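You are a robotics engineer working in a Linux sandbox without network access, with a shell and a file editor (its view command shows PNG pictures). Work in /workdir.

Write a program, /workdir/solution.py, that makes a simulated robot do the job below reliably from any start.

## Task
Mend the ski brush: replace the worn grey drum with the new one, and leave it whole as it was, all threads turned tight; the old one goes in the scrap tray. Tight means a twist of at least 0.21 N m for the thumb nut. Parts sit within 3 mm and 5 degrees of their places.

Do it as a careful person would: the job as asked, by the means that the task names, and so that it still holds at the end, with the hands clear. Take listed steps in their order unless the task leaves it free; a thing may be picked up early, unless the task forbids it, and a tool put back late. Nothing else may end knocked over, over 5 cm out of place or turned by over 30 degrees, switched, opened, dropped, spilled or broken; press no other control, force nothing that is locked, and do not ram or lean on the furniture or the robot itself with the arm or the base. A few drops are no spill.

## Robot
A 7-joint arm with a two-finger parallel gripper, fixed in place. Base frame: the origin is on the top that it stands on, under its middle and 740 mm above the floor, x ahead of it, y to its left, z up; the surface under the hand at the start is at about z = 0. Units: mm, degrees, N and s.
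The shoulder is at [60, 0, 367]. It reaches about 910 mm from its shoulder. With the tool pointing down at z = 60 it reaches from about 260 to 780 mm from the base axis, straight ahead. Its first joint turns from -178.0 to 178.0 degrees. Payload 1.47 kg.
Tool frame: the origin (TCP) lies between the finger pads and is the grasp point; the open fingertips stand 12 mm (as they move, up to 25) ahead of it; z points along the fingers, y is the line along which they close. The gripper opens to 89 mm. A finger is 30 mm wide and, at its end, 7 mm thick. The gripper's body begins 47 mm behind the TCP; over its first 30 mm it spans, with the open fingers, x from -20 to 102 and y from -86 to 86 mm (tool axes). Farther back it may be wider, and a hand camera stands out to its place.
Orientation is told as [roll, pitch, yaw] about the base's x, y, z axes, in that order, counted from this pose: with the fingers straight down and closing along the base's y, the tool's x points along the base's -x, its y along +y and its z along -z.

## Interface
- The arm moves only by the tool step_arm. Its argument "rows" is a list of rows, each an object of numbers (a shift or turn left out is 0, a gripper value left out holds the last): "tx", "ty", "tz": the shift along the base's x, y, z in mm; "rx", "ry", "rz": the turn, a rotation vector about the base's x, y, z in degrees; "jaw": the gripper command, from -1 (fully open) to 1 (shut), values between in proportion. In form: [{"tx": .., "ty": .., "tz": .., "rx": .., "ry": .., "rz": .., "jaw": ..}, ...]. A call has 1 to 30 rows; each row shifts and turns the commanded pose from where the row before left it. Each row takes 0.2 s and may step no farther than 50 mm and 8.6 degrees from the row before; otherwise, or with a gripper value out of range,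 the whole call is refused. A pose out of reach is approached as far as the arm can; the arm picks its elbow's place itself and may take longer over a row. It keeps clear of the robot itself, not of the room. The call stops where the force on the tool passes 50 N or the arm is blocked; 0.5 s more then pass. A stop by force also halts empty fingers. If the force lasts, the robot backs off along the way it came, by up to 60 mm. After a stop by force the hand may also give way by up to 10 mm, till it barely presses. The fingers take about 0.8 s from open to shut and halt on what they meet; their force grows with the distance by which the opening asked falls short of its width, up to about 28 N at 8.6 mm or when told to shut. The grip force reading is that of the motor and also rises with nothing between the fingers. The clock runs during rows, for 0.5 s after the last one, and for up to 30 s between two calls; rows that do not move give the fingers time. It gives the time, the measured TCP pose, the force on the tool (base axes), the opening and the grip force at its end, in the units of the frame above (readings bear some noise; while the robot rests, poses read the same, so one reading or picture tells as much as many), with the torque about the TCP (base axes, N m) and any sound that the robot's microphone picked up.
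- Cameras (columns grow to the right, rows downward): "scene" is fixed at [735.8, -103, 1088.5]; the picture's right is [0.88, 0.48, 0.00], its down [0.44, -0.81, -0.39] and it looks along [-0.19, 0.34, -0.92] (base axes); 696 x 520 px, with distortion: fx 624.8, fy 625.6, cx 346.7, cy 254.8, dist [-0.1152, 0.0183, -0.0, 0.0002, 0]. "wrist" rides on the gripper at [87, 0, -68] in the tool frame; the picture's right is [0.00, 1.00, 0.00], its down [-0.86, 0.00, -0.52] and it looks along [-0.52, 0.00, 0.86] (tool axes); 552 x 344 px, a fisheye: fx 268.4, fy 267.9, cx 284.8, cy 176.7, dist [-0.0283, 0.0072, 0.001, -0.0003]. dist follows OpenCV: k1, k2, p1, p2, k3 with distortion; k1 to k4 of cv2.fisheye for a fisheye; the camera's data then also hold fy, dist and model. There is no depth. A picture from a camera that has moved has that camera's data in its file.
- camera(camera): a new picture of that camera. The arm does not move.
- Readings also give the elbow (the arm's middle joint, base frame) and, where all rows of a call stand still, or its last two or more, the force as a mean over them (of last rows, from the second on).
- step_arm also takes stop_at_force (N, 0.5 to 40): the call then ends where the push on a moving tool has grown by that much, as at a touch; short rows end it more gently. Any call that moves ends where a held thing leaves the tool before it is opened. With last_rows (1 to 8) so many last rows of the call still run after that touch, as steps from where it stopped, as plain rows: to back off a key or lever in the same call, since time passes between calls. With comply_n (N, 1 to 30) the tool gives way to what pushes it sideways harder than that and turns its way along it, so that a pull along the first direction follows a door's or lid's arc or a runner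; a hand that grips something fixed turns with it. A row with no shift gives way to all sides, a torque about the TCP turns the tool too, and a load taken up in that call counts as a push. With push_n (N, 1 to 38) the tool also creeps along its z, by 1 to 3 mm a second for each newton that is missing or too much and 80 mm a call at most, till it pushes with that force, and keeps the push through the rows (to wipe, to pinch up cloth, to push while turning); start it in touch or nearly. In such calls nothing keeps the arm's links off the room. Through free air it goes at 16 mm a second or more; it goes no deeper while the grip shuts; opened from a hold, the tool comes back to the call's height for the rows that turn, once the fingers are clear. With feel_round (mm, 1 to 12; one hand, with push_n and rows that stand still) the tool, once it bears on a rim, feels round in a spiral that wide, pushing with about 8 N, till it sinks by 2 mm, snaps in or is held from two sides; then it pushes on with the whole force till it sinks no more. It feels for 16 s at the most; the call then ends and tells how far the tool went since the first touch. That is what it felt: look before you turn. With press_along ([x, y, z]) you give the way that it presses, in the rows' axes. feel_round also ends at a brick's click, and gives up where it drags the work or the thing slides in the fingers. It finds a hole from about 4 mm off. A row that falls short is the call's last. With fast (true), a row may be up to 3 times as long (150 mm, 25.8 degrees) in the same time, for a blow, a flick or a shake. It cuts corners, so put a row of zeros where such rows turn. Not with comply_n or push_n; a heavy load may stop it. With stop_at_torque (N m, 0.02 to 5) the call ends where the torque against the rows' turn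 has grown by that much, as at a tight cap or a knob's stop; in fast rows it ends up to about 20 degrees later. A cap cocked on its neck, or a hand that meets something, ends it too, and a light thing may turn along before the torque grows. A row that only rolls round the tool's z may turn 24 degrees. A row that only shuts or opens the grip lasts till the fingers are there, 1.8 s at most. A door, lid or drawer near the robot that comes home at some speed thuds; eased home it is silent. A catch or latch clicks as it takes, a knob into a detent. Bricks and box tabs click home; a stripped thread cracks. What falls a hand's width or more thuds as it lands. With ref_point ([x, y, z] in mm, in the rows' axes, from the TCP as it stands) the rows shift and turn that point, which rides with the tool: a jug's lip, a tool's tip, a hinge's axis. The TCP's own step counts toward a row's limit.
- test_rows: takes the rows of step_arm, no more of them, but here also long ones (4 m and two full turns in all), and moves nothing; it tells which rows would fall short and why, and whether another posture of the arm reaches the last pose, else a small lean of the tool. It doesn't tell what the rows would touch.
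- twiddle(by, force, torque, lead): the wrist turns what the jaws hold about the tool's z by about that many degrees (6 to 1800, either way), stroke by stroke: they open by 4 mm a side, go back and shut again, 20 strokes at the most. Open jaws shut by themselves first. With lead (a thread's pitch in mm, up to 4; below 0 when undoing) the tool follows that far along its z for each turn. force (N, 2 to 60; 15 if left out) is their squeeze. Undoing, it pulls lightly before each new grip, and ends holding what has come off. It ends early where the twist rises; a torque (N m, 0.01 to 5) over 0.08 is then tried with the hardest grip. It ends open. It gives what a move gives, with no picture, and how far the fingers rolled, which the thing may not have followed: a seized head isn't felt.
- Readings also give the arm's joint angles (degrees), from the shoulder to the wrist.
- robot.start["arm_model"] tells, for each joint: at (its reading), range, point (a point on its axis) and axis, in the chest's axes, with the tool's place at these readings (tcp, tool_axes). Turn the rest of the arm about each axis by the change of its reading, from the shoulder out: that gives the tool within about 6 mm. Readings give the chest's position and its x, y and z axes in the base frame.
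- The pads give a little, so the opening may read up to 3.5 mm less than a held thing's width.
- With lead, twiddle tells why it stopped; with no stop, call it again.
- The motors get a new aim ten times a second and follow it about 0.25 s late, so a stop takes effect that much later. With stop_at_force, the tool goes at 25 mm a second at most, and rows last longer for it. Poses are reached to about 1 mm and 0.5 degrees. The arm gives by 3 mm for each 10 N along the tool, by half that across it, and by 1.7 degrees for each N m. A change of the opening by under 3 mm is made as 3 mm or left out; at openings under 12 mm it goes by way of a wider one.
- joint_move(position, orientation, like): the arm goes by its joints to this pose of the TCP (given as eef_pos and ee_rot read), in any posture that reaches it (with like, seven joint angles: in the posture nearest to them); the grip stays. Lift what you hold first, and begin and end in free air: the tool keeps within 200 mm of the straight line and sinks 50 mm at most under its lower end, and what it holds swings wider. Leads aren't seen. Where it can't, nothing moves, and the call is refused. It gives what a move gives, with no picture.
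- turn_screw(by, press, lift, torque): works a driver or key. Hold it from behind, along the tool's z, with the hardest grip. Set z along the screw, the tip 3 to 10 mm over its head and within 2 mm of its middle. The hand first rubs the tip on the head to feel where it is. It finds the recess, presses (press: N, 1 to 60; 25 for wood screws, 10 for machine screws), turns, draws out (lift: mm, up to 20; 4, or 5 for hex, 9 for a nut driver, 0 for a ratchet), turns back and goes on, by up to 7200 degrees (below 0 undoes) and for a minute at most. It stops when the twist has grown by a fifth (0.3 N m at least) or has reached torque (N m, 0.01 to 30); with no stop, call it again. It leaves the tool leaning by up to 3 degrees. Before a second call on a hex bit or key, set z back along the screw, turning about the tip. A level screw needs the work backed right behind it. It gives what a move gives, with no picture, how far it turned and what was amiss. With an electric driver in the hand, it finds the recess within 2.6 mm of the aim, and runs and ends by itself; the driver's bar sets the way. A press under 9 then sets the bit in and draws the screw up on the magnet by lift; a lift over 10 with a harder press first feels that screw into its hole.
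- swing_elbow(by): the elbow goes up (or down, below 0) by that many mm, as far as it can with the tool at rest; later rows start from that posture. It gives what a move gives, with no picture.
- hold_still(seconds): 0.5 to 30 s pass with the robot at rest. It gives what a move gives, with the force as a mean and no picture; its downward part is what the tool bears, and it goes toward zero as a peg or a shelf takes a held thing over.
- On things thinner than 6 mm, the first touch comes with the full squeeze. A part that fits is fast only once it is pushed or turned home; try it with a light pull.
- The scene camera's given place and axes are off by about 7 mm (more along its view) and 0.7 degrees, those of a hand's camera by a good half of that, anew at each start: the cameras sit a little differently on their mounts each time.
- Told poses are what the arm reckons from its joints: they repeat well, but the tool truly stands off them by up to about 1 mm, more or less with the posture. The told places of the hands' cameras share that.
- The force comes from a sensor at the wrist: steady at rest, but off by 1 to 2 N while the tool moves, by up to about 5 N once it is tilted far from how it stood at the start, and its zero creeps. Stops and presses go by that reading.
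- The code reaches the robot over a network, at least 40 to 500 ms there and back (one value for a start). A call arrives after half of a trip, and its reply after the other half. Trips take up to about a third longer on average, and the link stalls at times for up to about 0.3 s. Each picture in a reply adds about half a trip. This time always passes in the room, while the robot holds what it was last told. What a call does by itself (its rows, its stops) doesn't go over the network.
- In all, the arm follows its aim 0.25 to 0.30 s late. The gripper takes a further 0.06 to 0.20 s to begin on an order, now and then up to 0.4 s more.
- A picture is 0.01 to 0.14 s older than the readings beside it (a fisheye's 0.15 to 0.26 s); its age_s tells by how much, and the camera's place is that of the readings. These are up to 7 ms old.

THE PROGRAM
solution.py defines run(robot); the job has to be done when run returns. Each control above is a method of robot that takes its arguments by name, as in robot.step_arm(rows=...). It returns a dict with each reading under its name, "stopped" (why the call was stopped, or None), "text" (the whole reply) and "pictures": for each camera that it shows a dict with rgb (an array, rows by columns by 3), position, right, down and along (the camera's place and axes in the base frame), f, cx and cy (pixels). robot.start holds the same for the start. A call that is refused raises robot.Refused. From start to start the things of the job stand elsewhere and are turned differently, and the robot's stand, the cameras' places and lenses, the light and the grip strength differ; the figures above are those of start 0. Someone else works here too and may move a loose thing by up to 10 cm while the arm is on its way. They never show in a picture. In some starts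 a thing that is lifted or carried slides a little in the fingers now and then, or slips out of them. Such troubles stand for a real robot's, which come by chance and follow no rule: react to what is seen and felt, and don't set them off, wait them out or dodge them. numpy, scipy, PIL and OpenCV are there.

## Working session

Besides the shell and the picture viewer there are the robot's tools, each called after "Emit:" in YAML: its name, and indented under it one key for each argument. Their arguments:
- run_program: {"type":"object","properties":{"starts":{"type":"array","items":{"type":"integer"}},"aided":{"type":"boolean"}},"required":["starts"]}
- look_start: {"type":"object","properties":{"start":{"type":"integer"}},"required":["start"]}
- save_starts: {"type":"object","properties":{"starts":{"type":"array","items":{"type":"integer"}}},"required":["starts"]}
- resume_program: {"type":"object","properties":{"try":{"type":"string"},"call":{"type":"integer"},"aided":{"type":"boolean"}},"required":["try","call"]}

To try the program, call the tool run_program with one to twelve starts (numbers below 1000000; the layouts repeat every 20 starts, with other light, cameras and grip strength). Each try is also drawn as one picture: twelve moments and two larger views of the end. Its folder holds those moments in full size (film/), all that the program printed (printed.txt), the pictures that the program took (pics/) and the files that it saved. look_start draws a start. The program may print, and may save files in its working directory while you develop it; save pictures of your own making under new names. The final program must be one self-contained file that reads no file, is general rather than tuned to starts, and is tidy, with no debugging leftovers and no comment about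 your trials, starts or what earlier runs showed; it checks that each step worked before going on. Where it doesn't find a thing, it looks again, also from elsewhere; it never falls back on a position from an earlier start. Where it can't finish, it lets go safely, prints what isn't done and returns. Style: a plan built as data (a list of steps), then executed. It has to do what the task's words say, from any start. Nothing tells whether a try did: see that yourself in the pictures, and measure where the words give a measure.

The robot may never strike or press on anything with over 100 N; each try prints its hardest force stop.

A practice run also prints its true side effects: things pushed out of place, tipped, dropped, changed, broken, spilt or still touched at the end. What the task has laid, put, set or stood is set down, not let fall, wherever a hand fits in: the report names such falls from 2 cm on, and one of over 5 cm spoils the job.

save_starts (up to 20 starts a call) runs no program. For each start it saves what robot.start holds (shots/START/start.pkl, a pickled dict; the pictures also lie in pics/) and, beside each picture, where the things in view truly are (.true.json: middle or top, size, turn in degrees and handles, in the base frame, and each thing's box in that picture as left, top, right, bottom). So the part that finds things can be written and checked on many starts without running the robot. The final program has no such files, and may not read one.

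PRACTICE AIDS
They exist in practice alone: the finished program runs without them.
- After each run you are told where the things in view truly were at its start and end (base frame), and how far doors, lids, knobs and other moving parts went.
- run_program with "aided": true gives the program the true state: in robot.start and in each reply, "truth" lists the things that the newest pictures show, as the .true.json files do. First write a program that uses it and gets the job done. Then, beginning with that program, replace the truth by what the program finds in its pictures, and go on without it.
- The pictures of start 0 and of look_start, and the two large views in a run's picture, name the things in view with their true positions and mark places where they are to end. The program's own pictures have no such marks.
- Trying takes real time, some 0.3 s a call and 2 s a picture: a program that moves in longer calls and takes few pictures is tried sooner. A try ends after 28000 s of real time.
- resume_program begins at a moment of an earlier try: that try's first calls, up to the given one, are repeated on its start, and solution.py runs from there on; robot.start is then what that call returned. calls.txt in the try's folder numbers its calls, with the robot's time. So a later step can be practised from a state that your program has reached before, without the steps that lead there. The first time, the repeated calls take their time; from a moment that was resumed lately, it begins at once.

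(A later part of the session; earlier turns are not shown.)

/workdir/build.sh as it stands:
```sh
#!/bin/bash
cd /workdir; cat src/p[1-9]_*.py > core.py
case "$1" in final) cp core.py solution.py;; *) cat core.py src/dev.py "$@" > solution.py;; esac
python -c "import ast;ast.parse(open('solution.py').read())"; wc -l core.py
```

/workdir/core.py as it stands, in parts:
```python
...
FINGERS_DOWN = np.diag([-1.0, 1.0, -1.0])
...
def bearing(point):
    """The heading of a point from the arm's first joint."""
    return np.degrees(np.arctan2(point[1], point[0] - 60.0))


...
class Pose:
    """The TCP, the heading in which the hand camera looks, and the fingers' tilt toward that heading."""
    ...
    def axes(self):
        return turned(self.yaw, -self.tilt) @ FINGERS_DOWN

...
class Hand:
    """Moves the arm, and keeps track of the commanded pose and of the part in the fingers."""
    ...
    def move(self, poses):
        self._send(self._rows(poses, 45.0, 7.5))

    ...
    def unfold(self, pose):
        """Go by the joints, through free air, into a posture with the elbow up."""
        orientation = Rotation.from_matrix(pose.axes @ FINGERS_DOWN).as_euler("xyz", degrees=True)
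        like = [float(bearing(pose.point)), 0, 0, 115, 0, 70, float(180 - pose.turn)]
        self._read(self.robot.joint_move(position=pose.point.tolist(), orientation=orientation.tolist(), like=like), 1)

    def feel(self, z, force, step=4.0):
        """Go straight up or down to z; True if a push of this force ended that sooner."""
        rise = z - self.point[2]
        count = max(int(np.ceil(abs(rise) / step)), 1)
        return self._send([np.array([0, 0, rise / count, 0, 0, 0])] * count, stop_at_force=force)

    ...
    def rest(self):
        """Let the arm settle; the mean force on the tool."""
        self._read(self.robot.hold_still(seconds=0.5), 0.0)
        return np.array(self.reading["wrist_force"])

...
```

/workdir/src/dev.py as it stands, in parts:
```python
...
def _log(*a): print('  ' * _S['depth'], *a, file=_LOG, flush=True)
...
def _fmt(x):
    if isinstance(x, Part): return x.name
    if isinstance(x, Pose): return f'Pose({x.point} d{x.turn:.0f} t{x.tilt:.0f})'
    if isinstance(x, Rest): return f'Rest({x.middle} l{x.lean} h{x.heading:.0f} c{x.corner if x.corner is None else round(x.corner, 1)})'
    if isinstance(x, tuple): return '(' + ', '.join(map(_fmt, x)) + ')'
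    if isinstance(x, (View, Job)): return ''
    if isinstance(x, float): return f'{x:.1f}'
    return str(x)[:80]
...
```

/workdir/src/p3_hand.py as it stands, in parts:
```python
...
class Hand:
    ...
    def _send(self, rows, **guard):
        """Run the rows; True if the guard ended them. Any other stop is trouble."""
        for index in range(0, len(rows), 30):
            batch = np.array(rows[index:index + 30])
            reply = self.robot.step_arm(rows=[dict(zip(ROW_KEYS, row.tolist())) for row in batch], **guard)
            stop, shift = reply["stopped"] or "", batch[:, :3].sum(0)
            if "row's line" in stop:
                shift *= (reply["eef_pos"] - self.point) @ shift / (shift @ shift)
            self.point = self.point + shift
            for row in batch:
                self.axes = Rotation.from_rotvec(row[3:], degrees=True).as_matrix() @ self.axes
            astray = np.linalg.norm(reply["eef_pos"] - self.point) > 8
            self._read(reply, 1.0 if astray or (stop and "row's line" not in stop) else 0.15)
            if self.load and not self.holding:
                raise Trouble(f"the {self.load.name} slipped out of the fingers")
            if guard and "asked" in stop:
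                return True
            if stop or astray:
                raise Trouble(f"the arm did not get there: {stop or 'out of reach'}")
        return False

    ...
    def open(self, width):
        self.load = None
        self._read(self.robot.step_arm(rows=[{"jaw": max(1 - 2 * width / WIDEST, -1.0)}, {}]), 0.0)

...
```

```bash
cd /workdir; cat > lg.sh <<'E'
#!/bin/bash
# usage: lg.sh run_dir from_regex to_regex
awk -v a="$2" -v b="$3" '$0~a{f=1} f&&$0~b&&n>0{exit} f{print;n++}' $1/log.txt | grep -v "hold_\|^[a-z]" | sed -e 's/ J \[.*\] / /; s/step_ //; s/stopped in row/STOP/; s/the force on the tool changed.*/force/; s/the torque grew.*/torque/; s/stop_at_//; s/^ *//' -e "s/'//g" | cut -c1-${4:-170}
E
chmod +x lg.sh; ./lg.sh runs/008_start8 "> put_on  new" "> put_on  white"
```

```text
> put_on  new drum
> find  new drum
> examine  new drum [ 624.6 -298.    21. ]
# 165 {n: 22} t 337.8 [597.2, -334.3, 129.3] [0.0, -0.2, -127.3] F [-0.1, 0.3, -0.1] Mz 0.0 op 78.1 
# 167 camera wrist pic 16 new[623.0, -299.0, 21.0]y-169.0t0 white[529.0, -191.0, 21.0]y-44.0t0 grip[405.0, -283.0, 26.0]y-69.0t0 nut[286.0, -213.0, 9.0]y68.0t0 old[290.0,
< spot Rest([ 625.  -296.5   21. ] l0.0 h0 c-24.7)
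# 169 {n: 26} t 346.4 [651.3, -261.3, 192.0] [-0.2, -0.2, 53.0] F [0.1, 0.0, -0.3] Mz 0.01 op 78.1 
# 171 camera wrist pic 17 new[623.0, -299.0, 21.0]y-169.0t0 white[529.0, -191.0, 21.0]y-44.0t0 grip[405.0, -283.0, 26.0]y-69.0t0 nut[286.0, -213.0, 9.0]y68.0t0 old[290.0,
< spot Rest([ 624.3 -297.6   21. ] l0.0 h0 c-19.6)
< examine Rest([ 624.7 -297.1   21. ] l0.0 h0 c-22.1)
< find Rest([ 624.7 -297.1   21. ] l0.0 h0 c-22.1)
> grasp  new drum Rest([ 624.7 -297.1   21. ] l0.0 h0 c-22.1) Pose([ 624.7 -297.1   33. ] d80 t42)
# 173 {n: 2} t 351.1 [651.4, -261.1, 192.1] [-0.2, -0.3, 53.1] F [0.1, 0.0, -0.2] Mz 0.0 op 84.8 
# 174 {n: 6} t 354.0 [625.8, -297.3, 82.1] [-0.3, -42.1, 52.7] F [0.1, 0.1, -0.2] Mz 0.02 op 84.8 
# 176 camera wrist pic 18 new[623.0, -299.0, 21.0]y-169.0t0 white[529.0, -191.0, 21.0]y-44.0t0 grip[405.0, -283.0, 26.0]y-69.0t0 nut[286.0, -213.0, 9.0]y68.0t0 old[290.0,
# 177 {force: 6.0, n: 10} t 359.8 [624.9, -297.8, 32.6] [-0.3, -42.1, 52.7] F [0.2, 0.1, -0.4] Mz 0.03 op 84.8 
# 178 {n: 2} t 362.2 [625.0, -297.9, 32.9] [-0.3, -42.1, 52.6] F [0.0, 0.2, -0.3] Mz 0.0 op 53.6 
> carry_to_shaft  new drum 40.0 [ 56.4 116.4 176.4 236.4 296.4 356.4]
> lift  new drum
# 179 {force: 18.0, n: 3} t 363.8 [624.8, -297.4, 48.2] [-0.3, -42.1, 52.7] F [0.5, 0.2, -0.6] Mz 0.04 op 53.6 
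< at_shaft Pose([ 424.6 -112.3   73. ] d73 t42)
# 181 {n: 15} t 369.1 [425.4, -113.3, 254.9] [0.2, -42.1, 56.0] F [0.2, 0.4, -1.0] Mz 0.02 op 53.1 
> lower  new drum 40.0
# 182 {force: 10.0, n: 30} t 375.3 [425.2, -111.6, 134.8] [0.2, -41.9, 56.1] F [1.3, 0.1, -3.9] Mz 0.1 op 53.1 STOP 26: force
# 183 {n: 3} t 376.8 [425.1, -111.6, 141.5] [0.3, -41.9, 64.8] F [-1.2, 3.1, -0.1] Mz -0.19 op 53.1 
# 184 {force: 10.0, n: 15} t 378.1 [425.1, -111.6, 141.5] [0.3, -42.1, 64.9] F [-0.7, 0.8, -0.2] Mz 0.0 op 53.1 STOP 2: force
# 185 {n: 4} t 379.9 [424.6, -112.3, 145.7] [-0.1, -41.7, 49.3] F [0.8, 0.5, -3.1] Mz 1.12 op 53.6 
# 186 {force: 10.0, n: 16} t 381.3 [424.7, -112.3, 145.6] [0.1, -41.8, 49.3] F [-0.2, 1.3, -0.5] Mz 0.17 op 53.6 STOP 2: force
# 187 {n: 5} t 383.2 [424.9, -112.4, 150.5] [-0.1, -42.1, 75.5] F [0.1, 0.3, -0.9] Mz 0.01 op 53.6 
# 188 {force: 10.0, n: 17} t 384.7 [424.6, -112.6, 149.2] [-0.1, -42.1, 75.4] F [0.0, 0.7, 0.5] Mz 0.01 op 53.6 STOP 3: force
# 189 {n: 6} t 386.8 [424.7, -112.4, 154.8] [0.1, -41.9, 39.5] F [0.4, 0.2, -0.7] Mz 0.02 op 53.6 
# 190 {force: 10.0, n: 18} t 388.4 [424.7, -112.3, 149.4] [0.1, -42.0, 39.4] F [-0.3, 0.3, 0.6] Mz 0.0 op 53.6 STOP 3: force
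# 191 {n: 7} t 390.7 [424.0, -112.1, 154.0] [0.2, -41.6, 84.2] F [-0.2, 0.2, -1.2] Mz -0.01 op 53.6 
# 192 {force: 10.0, n: 18} t 392.3 [424.7, -112.5, 149.7] [0.1, -41.6, 84.0] F [0.0, 0.6, 0.1] Mz 0.04 op 53.6 STOP 3: force
# 193 {n: 9} t 395.0 [424.2, -112.5, 154.5] [0.3, -41.9, 29.4] F [0.2, 0.2, -0.9] Mz 0.01 op 53.6 
# 194 {force: 10.0, n: 18} t 396.5 [424.9, -112.3, 149.8] [0.3, -42.0, 29.6] F [0.1, 0.6, 0.1] Mz -0.01 op 53.6 STOP 3: force
# 195 {push_n: 8, feel_round: 5, press_along: [0, 0, -1], n: 2} t 414.0 [424.6, -112.8, 149.7] [0.8, -42.9, 31.0] F [6.1, 15.4, 4.7] Mz 0.0 op 53.6 
time_s: 414.0
# 196 {force: 10.0, n: 17} t 415.4 [424.6, -112.8, 149.7] [0.9, -43.0, 31.0] F [0.6, 0.9, 0.3] Mz 0.01 op 53.6 STOP 2: force
# 197 {push_n: 8, feel_round: 5, press_along: [0, 0, -1], n: 2} t 432.7 [424.4, -113.4, 149.8] [1.7, -43.6, 32.9] F [1.8, 8.8, 8.9] Mz 0.03 op 53.6 
time_s: 432.7
# 198 {force: 10.0, n: 17} t 434.1 [424.3, -113.4, 149.8] [1.7, -43.6, 32.9] F [0.5, 0.8, 0.6] Mz -0.03 op 53.6 STOP 2: force
<! lower Trouble(the new drum does not go down the shaft)
<! put_on Trouble(the new drum does not go down the shaft)
> recover 
> lift  new drum
# 199 {force: 18.0, n: 17} t 438.4 [424.4, -113.3, 229.4] [1.7, -43.6, 32.9] F [0.1, 0.5, -1.2] Mz -0.03 op 53.6 
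< parking Pose([ 501.9 -350.1   33. ] d130 t42)
> set_down  new drum Pose([ 501.9 -350.1   33. ] d130 t42)
# 201 {n: 14} t 442.9 [502.1, -350.5, 68.0] [-0.2, -41.9, 91.6] F [0.1, 0.6, -1.0] Mz 0.0 op 53.6 
# 202 {force: 5.0, n: 16} t 446.7 [502.1, -350.1, 33.2] [-0.1, -42.0, 91.5] F [-0.4, 0.7, 0.3] Mz 0.0 op 53.6 STOP 14: force
> release  new drum Rest([ 501.9 -350.1   21. ] l0.0 h0 cNone)
# 203 {n: 2} t 448.4 [502.1, -350.1, 33.2] [-0.1, -42.0, 91.5] F [-0.2, 0.7, -0.4] Mz -0.01 op 77.6 
# 204 {n: 2} t 449.8 [501.9, -350.7, 82.5] [-0.1, -41.9, 91.5] F [0.2, 0.6, -0.4] Mz 0.03 op 77.6 
# 205 {n: 2} t 451.3 [501.7, -350.6, 82.1] [-0.1, -42.0, 91.5] F [0.1, 0.7, -0.5] Mz 0.03 op 88.3 
# 206 {n: 1} t 452.5 [501.4, -350.2, 91.9] [-0.1, -42.0, 91.5] F [0.1, 0.7, -0.4] Mz 0.02 op 88.3 
> put_on  new drum
> find  new drum
> examine  new drum [ 501.9 -350.1   21. ]
# 208 {n: 7} t 455.4 [507.0, -305.9, 130.7] [0.0, 0.0, 81.5] F [-0.1, 0.4, -0.4] Mz 0.0 op 88.3 
# 210 camera wrist pic 19 new[501.0, -351.0, 21.0]y-131.0t0 white[529.0, -191.0, 21.0]y-44.0t0 grip[405.0, -283.0, 26.0]y-69.0t0 nut[286.0, -213.0, 9.0]y68.0t0 old[290.0,
< spot Rest([ 502.1 -349.6   21. ] l0.0 h0 c19.6)
# 212 {n: 26} t 464.2 [495.0, -393.6, 130.1] [0.0, -0.1, -98.3] F [0.3, 0.5, -0.1] Mz 0.01 op 88.3 
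# 214 camera wrist pic 20 new[501.0, -351.0, 21.0]y-131.0t0 white[529.0, -191.0, 21.0]y-44.0t0 grip[405.0, -283.0, 26.0]y-69.0t0 nut[286.0, -213.0, 9.0]y68.0t0 old[290.0,
< spot Rest([ 501.8 -350.1   21. ] l0.0 h0 c19.4)
< examine Rest([ 502.  -349.8   21. ] l0.0 h0 c19.5)
< find Rest([ 502.  -349.8   21. ] l0.0 h0 c19.5)
> grasp  new drum Rest([ 502.  -349.8   21. ] l0.0 h0 c19.5) Pose([ 502.  -349.8   33. ] d220 t42)
# 216 {n: 2} t 468.1 [495.0, -393.5, 130.1] [0.0, -0.1, -98.4] F [0.6, 0.4, -0.1] Mz 0.01 op 85.6 
# 217 {n: 13} t 471.8 [501.5, -349.3, 81.9] [0.2, -41.8, -178.0] F [0.2, 0.6, -0.5] Mz 0.03 op 85.6 
# 219 camera wrist pic 21 new[501.0, -351.0, 21.0]y-131.0t0 white[529.0, -191.0, 21.0]y-44.0t0 grip[405.0, -283.0, 26.0]y-69.0t0 nut[286.0, -213.0, 9.0]y68.0t0 old[290.0,
# 220 {force: 6.0, n: 10} t 476.6 [501.2, -349.7, 32.7] [0.1, -41.8, -178.4] F [0.5, 0.6, -0.4] Mz 0.04 op 85.6 
# 221 {n: 2} t 478.5 [501.1, -349.7, 32.7] [0.2, -41.9, -178.5] F [0.2, 0.7, 0.1] Mz 0.03 op 53.1 
> carry_to_shaft  new drum 40.0 [144.1 204.1 264.1 324.1 384.1 444.1]
> lift  new drum
# 222 {force: 18.0, n: 3} t 480.1 [501.5, -349.0, 47.5] [0.2, -41.9, -178.4] F [0.1, 0.5, -0.6] Mz 0.03 op 53.1 
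< at_shaft Pose([ 424.6 -112.3   73. ] d41 t42)
# 224 {n: 27} t 487.0 [423.1, -112.9, 254.5] [0.2, -42.1, 24.1] F [0.2, 0.5, -0.9] Mz -0.02 op 53.1 
> lower  new drum 40.0
# 225 {force: 10.0, n: 30} t 493.9 [425.5, -111.6, 108.7] [0.0, -42.1, 24.4] F [2.8, 3.0, 0.3] Mz 0.01 op 53.1 
# 226 {force: 10.0, n: 8} t 496.7 [425.7, -111.7, 72.1] [0.0, -42.2, 24.5] F [2.8, 1.8, -0.4] Mz 0.01 op 53.1 STOP 8: force
< lower 39.1
> release  new drum Rest([ 424.6 -112.3   61. ] l0.0 h0 cNone)
# 227 {n: 2} t 498.4 [423.7, -112.7, 72.1] [0.0, -42.2, 24.5] F [0.2, 0.7, -0.3] Mz -0.05 op 77.6 
# 228 {n: 2} t 499.7 [423.3, -112.4, 121.7] [0.0, -42.2, 24.5] F [0.1, 0.3, -0.9] Mz -0.01 op 77.6 
```

```bash
cd /workdir; for s in 0 1; do grep -B12 "<! grasp" runs/008_start$s/log.txt | grep "camera\|> grasp" | cut -c1-230; done; for s in 0 1 8 10; do echo; grep "< calibrate\|< lower\|^ > " runs/008_start$s/log.txt | cut -c1-150 | head -18 | tr '\n' ' '; done
```

```text
       # 216 camera wrist pic 21 new[557.0, 243.0, 21.0]y18.0t0 white[345.0, 122.0, 21.0]y-173.0t0 grip[515.0, 122.0, 26.0]y-60.0t0 nut[378.0, 433.0, 9.0]y-103.0t0 old[198.0, 311.0, 25.0]y-10.0t0
   > grasp  new drum Rest([557.1 242.7  21. ] l0.0 h0 c-11.9) Pose([557.1 242.7  33. ] d150 t42)
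     # 223 camera wrist pic 22 new[621.0, 318.0, 21.0]y22.0t0 white[345.0, 122.0, 21.0]y-173.0t0 grip[515.0, 122.0, 26.0]y-60.0t0 nut[378.0, 433.0, 9.0]y-103.0t0 old[198.0, 311.0, 25.0]y-10.0t0
       # 222 camera wrist pic 23 new[480.0, 270.0, 61.0]y-120.0t0 white[480.0, 270.0, 103.0]y-180.0t0 grip[395.0, 122.0, 26.0]y-12.0t0 nut[566.0, 123.0, 9.0]y-180.0t0 old[249.0, 312.0, 25.0]y16.0t0
   > grasp  grip Rest([396.1 121.9  26. ] l0 h2 cNone) Pose([396.1 121.9  36. ] d300 t0)
     # 227 camera wrist pic 24 new[480.0, 270.0, 61.0]y-120.0t0 white[480.0, 270.0, 103.0]y-180.0t0 grip[339.0, 93.0, 26.0]y-12.0t0 nut[566.0, 123.0, 9.0]y-180.0t0 old[249.0, 312.0, 25.0]y16.0t0

 > survey  None    < calibrate ([ 3.9  3.7 -8.7 -0.2  0.2  0.2], [430.  269.9 193.8], 0.3)  > unscrew  thumb nut  > take_off  grip  > take_off  white drum  > scrap  worn drum  > put_on  new drum  > recover   > put_on  new drum    < lower 45.1  > put_on  white drum    < lower 81.8  > put_on  grip    < lower 123.1  > screw_on  thumb nut    < lower 183.3  > tighten  thumb nut  > recover  
 > survey  None    < calibrate ([ 0.3  1.2 -3.3  0.2 -0.3  0.2], [481.2 269.2 193.9], 0.5)  > unscrew  thumb nut  > take_off  grip  > take_off  white drum  > scrap  worn drum  > put_on  new drum    < lower 39.7  > put_on  white drum    < lower 81.6  > put_on  grip  > recover   > put_on  grip    < lower 124.0  > screw_on  thumb nut    < lower 183.6  > tighten  thumb nut  > recover  
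 > survey  None    < calibrate ([ 2.9  0.6  1.2 -0.2 -0.1 -0. ], [ 424.6 -112.3  194. ], 0.1)  > unscrew  thumb nut  > take_off  grip  > take_off  white drum  > scrap  worn drum  > put_on  new drum  > recover   > put_on  new drum    < lower 39.1  > put_on  white drum    < lower 82.3  > put_on  grip    < lower 123.3  > screw_on  thumb nut    < lower 184.0  > tighten  thumb nut  > recover  
 > survey  None    < calibrate ([ 0.1 -1.3  2.6 -0.2  0.4  0. ], [430.  221.4 194.1], 0.2)  > unscrew  thumb nut  > take_off  grip  > take_off  white drum  > scrap  worn drum  > put_on  new drum    < lower 40.4  > put_on  white drum    < lower 81.7  > put_on  grip    < lower 123.7  > screw_on  thumb nut    < lower 183.3  > tighten  thumb nut  > recover   > tighten  thumb nut  > recover  
```

```bash
cd /workdir; cat > src/x_err.py <<'E'

def run(robot):
    h = Hand(robot); P = np.array([450., 100, 300]); h.unfold(Pose(P, bearing(P) + 90, 42)); cmd = P.copy()
    def seq(tag, calls, **k):
        nonlocal cmd
        o = []
        for rows in calls:
            r = robot.step_arm(rows=rows, **k)
            for w in rows: cmd = cmd + [w.get(a, 0) for a in ('tx', 'ty', 'tz')]
            o.append(np.r_[r['eef_pos'] - cmd, np.array(r['ee_rot'][:2]) - [0, -42]])
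        _log(tag); _log(np.array(o).T)
    seq('still', [[{}]] * 6)
    seq('x.3', [[{'tx': .3 * s}] for s in (1, -1) * 5])
    seq('z5', [[{'tz': 5 * s}] for s in (1, -1) * 5])
    seq('z40 slow', [[{'tz': 5 * s}] * 8 for s in (1, -1) * 5])
    seq('z40 guard', [[{'tz': 5 * s}] * 8 for s in (1, -1) * 5], stop_at_force=10)
    seq('x40', [[{'tx': 40 * s}] for s in (1, -1) * 5])
    seq('x160', [[{'tx': 40 * s}] * 4 for s in (1, -1) * 5])
    seq('x160+still', [[{'tx': 40 * s}] * 4 + [{}, {}] for s in (1, -1) * 5])
    seq('x160+tiny', [[{'tx': 40 * s}] * 4 + [{'tz': .5}, {'tz': -.5}] for s in (1, -1) * 5])
    seq('alt', [[{'tx': 40}] * 4, [{}], [{'tz': 1}], [{'tz': -1}], [{'tx': .5}], [{'tx': -40}] * 4, [{}], [{'tz': 1}], [{'tz': -1}], [{'tx': -.5}]] * 2)
E
./build.sh src/x_err.py
```

```text
1076 core.py
```

Emit:
run_program:
  starts: [0]
  aided: true

```text
start 0: the program ran to its end; ended at 181 s after 107 calls; force stops 0; side effects: none; picture: runs/009_start0/film.png
truly, at the start (base frame, mm): new drum middle [637.0, 231.0, 21.0], turned 143.0 degrees; white nylon drum middle [430.0, 270.0, 103.0], turned 0.0 degrees; brush grip middle [430.0, 270.0, 150.0], turned 0.0 degrees; thumb nut middle [430.0, 270.0, 185.0], turned 0.0 degrees; worn grey drum middle [430.0, 270.0, 61.0], turned 0.0 degrees; roto scrap top [200.0, 310.0, 4.0], turned 0.0 degrees
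truly, at the end (base frame, mm): new drum middle [637.0, 231.0, 21.0], turned 143.0 degrees; white nylon drum middle [430.0, 270.0, 103.0], turned 0.0 degrees; brush grip middle [430.0, 270.0, 150.0], turned 0.0 degrees; thumb nut middle [430.0, 270.0, 185.0], turned 0.0 degrees; worn grey drum middle [430.0, 270.0, 61.0], turned 0.0 degrees; roto scrap top [200.0, 310.0, 4.0], turned 0.0 degrees; scrap tray middle [200.0, 310.0, 13.0], turned 0.0 degrees
```

```bash
cd /workdir; cat $(ls -d runs/* | tail -1)/log.txt
```

```text
 still
 [[ 0.1  0.1  0.1  0.1  0.1  0.1]
 [ 0.1  0.1  0.1  0.1  0.1  0.1]
 [-0.5 -0.6 -0.6 -0.6 -0.6 -0.6]
 [ 0.2  0.2  0.2  0.2  0.2  0.2]
 [ 0.1  0.1  0.1  0.1  0.1  0.1]]
 x.3
 [[-0.2  0.1 -0.2  0.1 -0.2  0.1 -0.2  0.1 -0.2  0.1]
 [ 0.1  0.1  0.1  0.1  0.1  0.1  0.1  0.1  0.1  0.1]
 [-0.6 -0.6 -0.6 -0.6 -0.6 -0.6 -0.6 -0.6 -0.6 -0.6]
 [ 0.2  0.2  0.2  0.2  0.2  0.2  0.2  0.2  0.2  0.2]
 [ 0.1  0.1  0.1  0.1  0.1  0.1  0.1  0.1  0.1  0.1]]
 z5
 [[-0.4  0.  -0.4 -0.3 -0.1  0.   0.   0.   0.1  0.1]
 [-0.1  0.1  0.  -0.1 -0.1  0.1 -0.2  0.  -0.2  0.3]
 [ 0.2 -0.1 -0.1  0.3  0.   0.1  0.1 -0.1 -0.1 -0.2]
 [ 0.2  0.2  0.2  0.2  0.2  0.2  0.2  0.2  0.2  0.2]
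 [ 0.1  0.1  0.1  0.1  0.1  0.1  0.1  0.1  0.1  0.1]]
 z40 slow
 [[ 0.1  0.   0.3  0.4 -0.4 -0.1 -0.1  0.1 -0.2  0.2]
 [ 0.  -0.2 -0.1 -0.1  0.2  0.   0.3 -0.1  0.   0. ]
 [-0.4  0.   0.3  0.2  0.4 -0.5  0.3  0.  -0.1 -0.6]
 [ 0.1  0.2  0.1  0.2  0.1  0.2  0.1  0.2  0.1  0.2]
 [ 0.1  0.1  0.1  0.1  0.1  0.   0.1  0.1  0.1  0. ]]
 z40 guard
 [[-0.4  0.2 -0.6  0.2 -0.1  0.   0.   0.  -0.2  0.2]
 [ 0.   0.2  0.1  0.   0.1  0.2  0.3  0.1  0.4  0.2]
 [ 0.2  0.1  0.6 -0.1  0.3  0.3  0.3  0.3  0.5 -0.1]
 [ 0.1  0.2  0.1  0.2  0.1  0.2  0.1  0.2  0.1  0.2]
 [ 0.1  0.1  0.1  0.1  0.1  0.1  0.1  0.1  0.1  0.1]]
 x40
 [[-0.2  0.   0.  -0.8  0.  -0.1  0.3 -0.3  0.1 -0.2]
 [ 0.2  0.1  0.5  0.6 -0.2  0.3 -0.1 -0.1 -0.3  0.2]
 [-0.2 -0.4 -0.5 -0.2 -0.6 -0.1  0.   0.  -0.2 -0.1]
 [ 0.3  0.   0.3  0.1  0.3  0.1  0.3  0.   0.3  0.1]
 [ 0.1  0.1  0.1  0.1  0.1  0.1  0.1  0.1  0.1  0.1]]
 x160
 [[ 0.  -0.5  0.4 -0.6  0.   0.   0.1 -0.9 -0.2 -0.3]
 [ 0.1  0.7  0.2 -0.2 -0.3 -0.2 -0.1  0.   0.  -0.3]
 [-0.2  0.3 -0.2 -0.2  0.   0.  -0.2  0.1 -0.1 -0.5]
 [ 0.5  0.   0.1 -0.1  0.3  0.   0.2 -0.1  0.3 -0.1]
 [ 0.1  0.   0.   0.   0.   0.   0.   0.   0.   0. ]]
 x160+still
 [[-0.4 -0.3 -0.1 -0.2  0.4 -0.2  0.2 -0.4  0.  -0.2]
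 [ 0.2  0.   0.1 -0.2 -0.3 -0.3  0.3  0.7  0.2 -0.2]
 [-0.3  0.  -0.3 -0.1 -0.2 -0.1 -0.4 -0.1 -0.1  0.2]
 [ 0.1  0.   0.1  0.   0.   0.   0.1  0.   0.1  0. ]
 [ 0.   0.   0.   0.   0.   0.   0.   0.   0.   0. ]]
 x160+tiny
 [[-0.1 -0.3 -0.2  0.1 -0.2  0.1 -0.2 -0.3  0.3 -0.2]
 [-0.1 -0.1 -0.2 -0.3  0.6  0.2  0.4 -0.1 -0.1  0.1]
 [-0.1  0.4  0.   0.1 -0.1  0.2  0.2  0.1  0.1  0.2]
 [ 0.1  0.   0.   0.   0.1  0.   0.1  0.   0.1  0. ]
 [ 0.   0.   0.   0.   0.   0.   0.   0.   0.   0. ]]
 alt
 [[ 0.3 -0.1  0.1  0.3 -0.2 -0.2  0.   0.1 -0.1 -0.5  0.  -0.3 -0.3 -0.1 -0.6 -0.1 -0.1 -0.3  0.   0.5]
 [ 0.2  0.4 -0.3 -0.1 -0.2  0.5  0.5  0.3  0.3  0.  -0.5 -0.2 -0.1  0.   0.   0.3  0.2  0.1  0.2  0.2]
 [-0.6  0.1 -0.1 -0.5 -0.3 -0.2 -0.2  0.  -0.2 -0.1 -0.4 -0.2 -0.3 -0.4 -0.3  0.4 -0.6  0.4  0.4  0.4]
 [ 0.3  0.   0.1  0.1  0.  -0.1  0.   0.   0.1  0.   0.3  0.   0.   0.1  0.  -0.1  0.   0.   0.1  0. ]
 [ 0.   0.   0.   0.   0.   0.   0.   0.   0.   0.   0.   0.   0.   0.   0.   0.   0.   0.   0.   0. ]]
```

```bash
cd /workdir; cat > src/x_err.py <<'E'

def run(robot):
    h = Hand(robot); P = np.array([450., 100, 300]); h.unfold(Pose(P, bearing(P) + 90, 42))
    h.point = P.copy(); h.axes = Pose(P, bearing(P) + 90, 42).axes
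    rd = h._read; h._read = lambda r, t: rd(r, 0)
    def e():
        m = Rotation.from_euler("xyz", h.reading["ee_rot"], degrees=True).as_matrix() @ FINGERS_DOWN
        return np.r_[h.reading['eef_pos'] - h.point, Rotation.from_matrix(m @ h.axes.T).as_rotvec(degrees=True)]
    rng = np.random.default_rng(0)
    for k in range(16):
        p = np.array([rng.uniform(380, 560), rng.uniform(-150, 100), rng.uniform(260, 300)])
        pose = Pose(p, bearing(p) + rng.uniform(50, 320), rng.choice([0, 42]))
        h.move([pose]); a = e()
        if k >= 8: h.rest()
        b = e(); h.feel(p[2] - 10, 10); c = e(); h.feel(p[2], 10); d = e()
        _log(_fmt(pose), a, b, c, d)
E
./build.sh src/x_err.py
```

```text
1076 core.py
```

Emit:
run_program:
  starts: [0]
  aided: true

```text
start 0: the program ran to its end; ended at 130 s after 58 calls; force stops 0; side effects: none; picture: runs/010_start0/film.png
truly, at the start (base frame, mm): new drum middle [637.0, 231.0, 21.0], turned 143.0 degrees; white nylon drum middle [430.0, 270.0, 103.0], turned 0.0 degrees; brush grip middle [430.0, 270.0, 150.0], turned 0.0 degrees; thumb nut middle [430.0, 270.0, 185.0], turned 0.0 degrees; worn grey drum middle [430.0, 270.0, 61.0], turned 0.0 degrees; roto scrap top [200.0, 310.0, 4.0], turned 0.0 degrees
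truly, at the end (base frame, mm): new drum middle [637.0, 231.0, 21.0], turned 143.0 degrees; white nylon drum middle [430.0, 270.0, 103.0], turned 0.0 degrees; brush grip middle [430.0, 270.0, 150.0], turned 0.0 degrees; thumb nut middle [430.0, 270.0, 185.0], turned 0.0 degrees; worn grey drum middle [430.0, 270.0, 61.0], turned 0.0 degrees; roto scrap top [200.0, 310.0, 4.0], turned 0.0 degrees
```

```bash
cd /workdir; cat $(ls -d runs/* | tail -1)/log.txt
```

```text
 Pose([494.7 -82.6 261.6] d54 t0) [ 0.4 -1.4 -0.3  0.1  0.1 -0. ] [ 0.4 -1.4 -0.3  0.1  0.1 -0. ] [ 0.5 -0.7  0.6 -0.   0.   0.1] [-0.2 -0.3  0.1 -0.   0.   0.1]
 Pose([544.3   1.7 289.2] d197 t42) [ 1.3 -1.1  2.3  0.2 -0.1  0.1] [ 1.3 -1.1  2.3  0.2 -0.1  0.1] [ 1.4 -1.1  1.4  0.2 -0.   0. ] [ 1.  -1.1  1.2  0.2 -0.1  0.1]
 Pose([548.3  54.  260.1] d281 t42) [ 0.7 -0.6  1.9 -0.1  0.3  0.3] [ 0.7 -0.6  1.9 -0.1  0.3  0.3] [ 1.3 -1.8  2.3 -0.1  0.3  0.1] [ 1.2 -1.2  2.4 -0.1  0.2  0.2]
 Pose([ 511.3 -106.1  294.5] d196 t0) [ 1.5 -1.7  2.9 -0.   0.1  0.3] [ 1.5 -1.7  2.9 -0.   0.1  0.3] [ 1.  -1.3  2.2 -0.   0.2  0.4] [ 1.9 -1.4  2.9 -0.1 -0.  -0.1]
 Pose([433.9 -44.3 261.1] d84 t0) [ 0.9 -2.1  2.5  0.  -0.   0. ] [ 0.9 -2.1  2.5  0.  -0.   0. ] [ 0.2 -1.5  3.1  0.  -0.   0.2] [ 0.6 -1.5  2.9  0.  -0.   0.2]
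 Pose([496.5   3.8 275.3] d319 t42) [ 0.6 -0.5  2.7  0.1  0.1  0.1] [ 0.6 -0.5  2.7  0.1  0.1  0.1] [ 0.9 -0.   2.   0.   0.1  0.2] [ 1.1 -0.1  2.2  0.   0.1  0.2]
 Pose([556.6  21.4 286. ] d236 t42) [1.4 0.5 1.9 0.3 0.1 0.1] [1.4 0.5 1.9 0.3 0.1 0.1] [ 1.4 -0.4  2.2  0.2  0.1  0.3] [ 1.1 -0.4  2.6  0.3  0.1  0.3]
 Pose([404.3  30.4 281. ] d134 t0) [ 1.2 -0.1  2.8 -0.1  0.1  0.1] [ 1.2 -0.1  2.8 -0.1  0.1  0.1] [ 2.2  0.3  2.7 -0.1  0.1  0.1] [ 1.9 -0.1  3.1 -0.1  0.1  0.1]
 Pose([467.5  72.4 297.4] d147 t42) [ 1.9 -0.2  3.   0.1 -0.2 -0.1] [ 1.4 -0.1  2.7  0.1 -0.1 -0.2] [ 1.6 -0.2  2.9  0.1 -0.1 -0.2] [ 1.3 -0.1  2.5  0.1 -0.2 -0.2]
 Pose([437.9  -1.4 273.5] d156 t42) [ 1.2 -0.1  2.6  0.2 -0.1  0.2] [ 1.5  0.1  2.6  0.1 -0.   0.2] [ 1.2  0.   2.5  0.1 -0.   0.2] [ 2.  -0.1  2.6  0.1 -0.   0.2]
 Pose([540.2 -93.2 284.9] d73 t0) [ 1.9 -1.2  2.9 -0.1 -0.3 -0.1] [ 1.9 -0.7  2.9 -0.1 -0.3  0.1] [ 2.3 -0.9  2.3 -0.1 -0.3  0.1] [ 1.7 -0.6  2.9 -0.1 -0.3  0.1]
 Pose([521.7 -90.2 295.1] d66 t42) [ 1.9 -1.3  2.3  0.  -0.1  0.4] [ 1.9 -1.   2.1  0.1 -0.1  0.4] [ 2.1 -0.8  2.2  0.1 -0.1  0.4] [ 1.6 -1.3  2.7 -0.  -0.1  0.4]
 Pose([ 440.5 -112.4  278. ] d265 t42) [ 2.5 -1.   1.2 -0.1  0.2  0. ] [ 2.5 -1.4  1.3 -0.2  0.1 -0.1] [ 1.8 -2.   1.2 -0.1  0.2 -0.2] [ 2.2 -1.8  2.  -0.1  0.1 -0.1]
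 Pose([389.4 -48.9 267.9] d75 t0) [ 2.9 -2.8  1.2 -0.2 -0.1  0.3] [ 3.1 -3.   1.2 -0.2 -0.1  0.2] [ 3.3 -3.2  1.5 -0.1 -0.1  0.2] [ 2.9 -2.9  2.  -0.2 -0.1  0.2]
 Pose([484.5 -75.3 286.9] d104 t42) [ 3.8 -2.9  2.1 -0.1 -0.5  0.2] [ 3.4 -2.8  1.7 -0.1 -0.5 -0. ] [ 3.5 -2.7  1.4  0.1 -0.1  0. ] [ 3.4 -2.8  1.8  0.  -0.1  0. ]
 Pose([ 445.7 -123.6  285.2] d300 t42) [ 3.2 -4.3 -0.1 -0.1  0.4  0.1] [ 3.5 -4.7  0.2 -0.1  0.3 -0. ] [ 3.8 -4.5  0.8 -0.1  0.3 -0. ] [ 3.1 -4.5  0.5 -0.1  0.3 -0. ]
```

```bash
cd /workdir; python - <<'E'
s=open('src/p3_hand.py').read()
s=s.replace('''        for index in range(0, len(rows), 30):
            batch = np.array(rows[index:index + 30])
''','''        rows = np.array(rows)
        rows[:, :3] = np.diff(np.round(np.cumsum(rows[:, :3], axis=0), 1), axis=0, prepend=0)  # shifts go in tenths
        for index in range(0, len(rows), 30):
            batch = rows[index:index + 30]
''')
open('src/p3_hand.py','w').write(s)
E
./build.sh src/x_err.py
```

```text
1078 core.py
```

Emit:
run_program:
  starts: [0]
  aided: true

```text
start 0: the program ran to its end; ended at 130 s after 58 calls; force stops 0; side effects: none; picture: runs/011_start0/film.png
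truly, at the start (base frame, mm): new drum middle [637.0, 231.0, 21.0], turned 143.0 degrees; white nylon drum middle [430.0, 270.0, 103.0], turned 0.0 degrees; brush grip middle [430.0, 270.0, 150.0], turned 0.0 degrees; thumb nut middle [430.0, 270.0, 185.0], turned 0.0 degrees; worn grey drum middle [430.0, 270.0, 61.0], turned 0.0 degrees; roto scrap top [200.0, 310.0, 4.0], turned 0.0 degrees
truly, at the end (base frame, mm): new drum middle [637.0, 231.0, 21.0], turned 143.0 degrees; white nylon drum middle [430.0, 270.0, 103.0], turned 0.0 degrees; brush grip middle [430.0, 270.0, 150.0], turned 0.0 degrees; thumb nut middle [430.0, 270.0, 185.0], turned 0.0 degrees; worn grey drum middle [430.0, 270.0, 61.0], turned 0.0 degrees; roto scrap top [200.0, 310.0, 4.0], turned 0.0 degrees
```

```bash
cd /workdir; cat $(ls -d runs/* | tail -1)/log.txt; head -c 900 $(ls -d runs/* | tail -1)/calls.txt
```

```text
 Pose([494.7 -82.6 261.6] d54 t0) [ 0.2 -0.7  0.3 -0.1 -0.1 -0.1] [ 0.2 -0.7  0.3 -0.1 -0.1 -0.1] [ 0.2 -0.3 -0.1 -0.1 -0.1 -0. ] [-0.3 -0.1  0.2 -0.1 -0.2 -0.1]
 Pose([544.3   1.7 289.2] d197 t42) [ 0.2 -0.4 -0.1 -0.   0.1  0.2] [ 0.2 -0.4 -0.1 -0.   0.1  0.2] [ 0.4 -0.1 -0.  -0.   0.1  0.1] [ 0.  -0.3  0.5 -0.   0.1  0.1]
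 Pose([548.3  54.  260.1] d281 t42) [-0.5  0.  -0.6 -0.   0.1  0.4] [-0.5  0.  -0.6 -0.   0.1  0.4] [-0.2  0.3  0.2 -0.   0.1  0.3] [-0.3  0.2  0.4 -0.  -0.   0.3]
 Pose([ 511.3 -106.1  294.5] d196 t0) [ 0.   0.5  0.1 -0.1 -0.2  0.3] [ 0.   0.5  0.1 -0.1 -0.2  0.3] [0.  0.3 0.1 0.1 0.  0.2] [-0.5  0.1  0.   0.  -0.   0.2]
 Pose([433.9 -44.3 261.1] d84 t0) [ 0.1  0.3  0.1 -0.1  0.  -0.1] [ 0.1  0.3  0.1 -0.1  0.  -0.1] [ 0.2 -0.2 -0.4 -0.1  0.   0.1] [ 0.   0.2 -0.1 -0.1  0.   0.1]
 Pose([496.5   3.8 275.3] d319 t42) [-0.2 -0.2 -0.5 -0.1  0.2  0. ] [-0.2 -0.2 -0.5 -0.1  0.2  0. ] [-0.2 -0.  -0.1 -0.1  0.2 -0.1] [-0.2  0.2  0.3 -0.1  0.2 -0.1]
 Pose([556.6  21.4 286. ] d236 t42) [0.  0.2 0.1 0.2 0.1 0.2] [0.  0.2 0.1 0.2 0.1 0.2] [0.1 0.1 0.3 0.1 0.2 0.3] [-0.5  0.1 -0.1  0.2  0.1  0.3]
 Pose([404.3  30.4 281. ] d134 t0) [-0.1 -0.5  0.1 -0.1 -0.3 -0.2] [-0.1 -0.5  0.1 -0.1 -0.3 -0.2] [-0.1  0.3  0.  -0.1 -0.2 -0. ] [-0.1  0.3  0.3 -0.1 -0.3 -0. ]
 Pose([467.5  72.4 297.4] d147 t42) [-0.3  0.   0.7  0.2 -0.2  0.3] [-0.7  0.1  0.2  0.2 -0.2  0.2] [ 0.  -0.1 -0.3  0.2 -0.2  0.2] [-0.4 -0.3  0.4  0.2 -0.2  0.2]
 Pose([437.9  -1.4 273.5] d156 t42) [-0.3 -0.3 -0.3  0.2 -0.   0.2] [ 0.  -0.  -0.3  0.1  0.1  0.3] [-0.2 -0.2 -0.3  0.1  0.1  0.3] [ 0.   0.1 -0.2  0.1  0.1  0.3]
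 Pose([540.2 -93.2 284.9] d73 t0) [ 0.1  0.1  0.1  0.  -0.1  0.2] [-0.2  0.3  0.   0.1 -0.2  0.3] [-0.3  0.4 -0.6  0.  -0.1  0.3] [-0.3  0.3 -0.1  0.1 -0.2  0.3]
 Pose([521.7 -90.2 295.1] d66 t42) [-0.2 -0.   0.2 -0.  -0.2  0. ] [-0.2 -0.1 -0.1 -0.1 -0.1  0.1] [ 0.  -0.3 -0.3 -0.1 -0.1  0.1] [-0.6 -0.2 -0.1 -0.1 -0.1  0.1]
 Pose([ 440.5 -112.4  278. ] d265 t42) [-0.2  0.9 -0.4  0.   0.3  0.3] [-0.1  0.6 -0.3 -0.   0.2  0.2] [-0.6 -0.1 -0.8  0.   0.3  0.1] [ 0.   0.2 -0.4 -0.   0.2  0.2]
 Pose([389.4 -48.9 267.9] d75 t0) [ 0.3 -0.   0.3 -0.2 -0.1  0.2] [ 0.1 -0.   0.2 -0.2 -0.1  0.3] [-0.3  0.1 -0.2 -0.1 -0.1  0.3] [ 0.3  0.7  0.4 -0.2 -0.1  0.3]
 Pose([484.5 -75.3 286.9] d104 t42) [-0.1 -0.6 -0.5  0.2 -0.1 -0.1] [-0.4 -0.4 -0.3  0.1 -0.1 -0.1] [ 0.2 -0.1 -0.2  0.2 -0.1 -0.1] [ 0.  -0.1  0.3  0.1 -0.1 -0.1]
 Pose([ 445.7 -123.6  285.2] d300 t42) [-0.2  0.1  0.5 -0.   0.2  0.1] [-0.1  0.1  0.3 -0.   0.2  0. ] [-0.2  0.2  0.  -0.   0.2  0. ] [ 0.   0.2 -0.2 -0.   0.1  0.1]
1 4.6 s joint_move
2 7.7 s step_arm
3 9.2 s step_arm
4 10.7 s step_arm
5 16.0 s step_arm
6 17.6 s step_arm
7 19.1 s step_arm
8 22.7 s step_arm
9 24.2 s step_arm
10 25.8 s step_arm
11 29.9 s step_arm
12 31.4 s step_arm
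13 33.0 s step_arm
14 36.9 s step_arm
15 38.4 s step_arm
16 39.9 s step_arm
17 46.9 s step_arm
18 48.4 s step_arm
19 49.9 s step_arm
20 51.4 s step_arm
21 54.5 s step_arm
22 56.0 s step_arm
23 57.6 s step_arm
24 61.5 s step_arm
25 63.0 s step_arm
26 64.5 s step_arm
27 66.8 s step_arm
28 68.2 s hold_still
29 69.7 s step_arm
30 71.2 s step_arm
31 72.6 s step_arm
32 74.0 s hold_still
33 75.5 s step_arm
34 77.0 s step_arm
35 80.8 s step_arm
36 82.1 s hold_still
37 83.7 s step_arm
38 85.2 s step_arm
39 87.3 s step_arm
40 88.7 s hold_still
41 90.2 s step_arm
42 91.8 s step_arm
43 97.9 s step_arm
44 99.3 s hold_still
45 100.8 s step_arm
46 102.3 s step_arm
47 108.3 s step_arm
48 1
```

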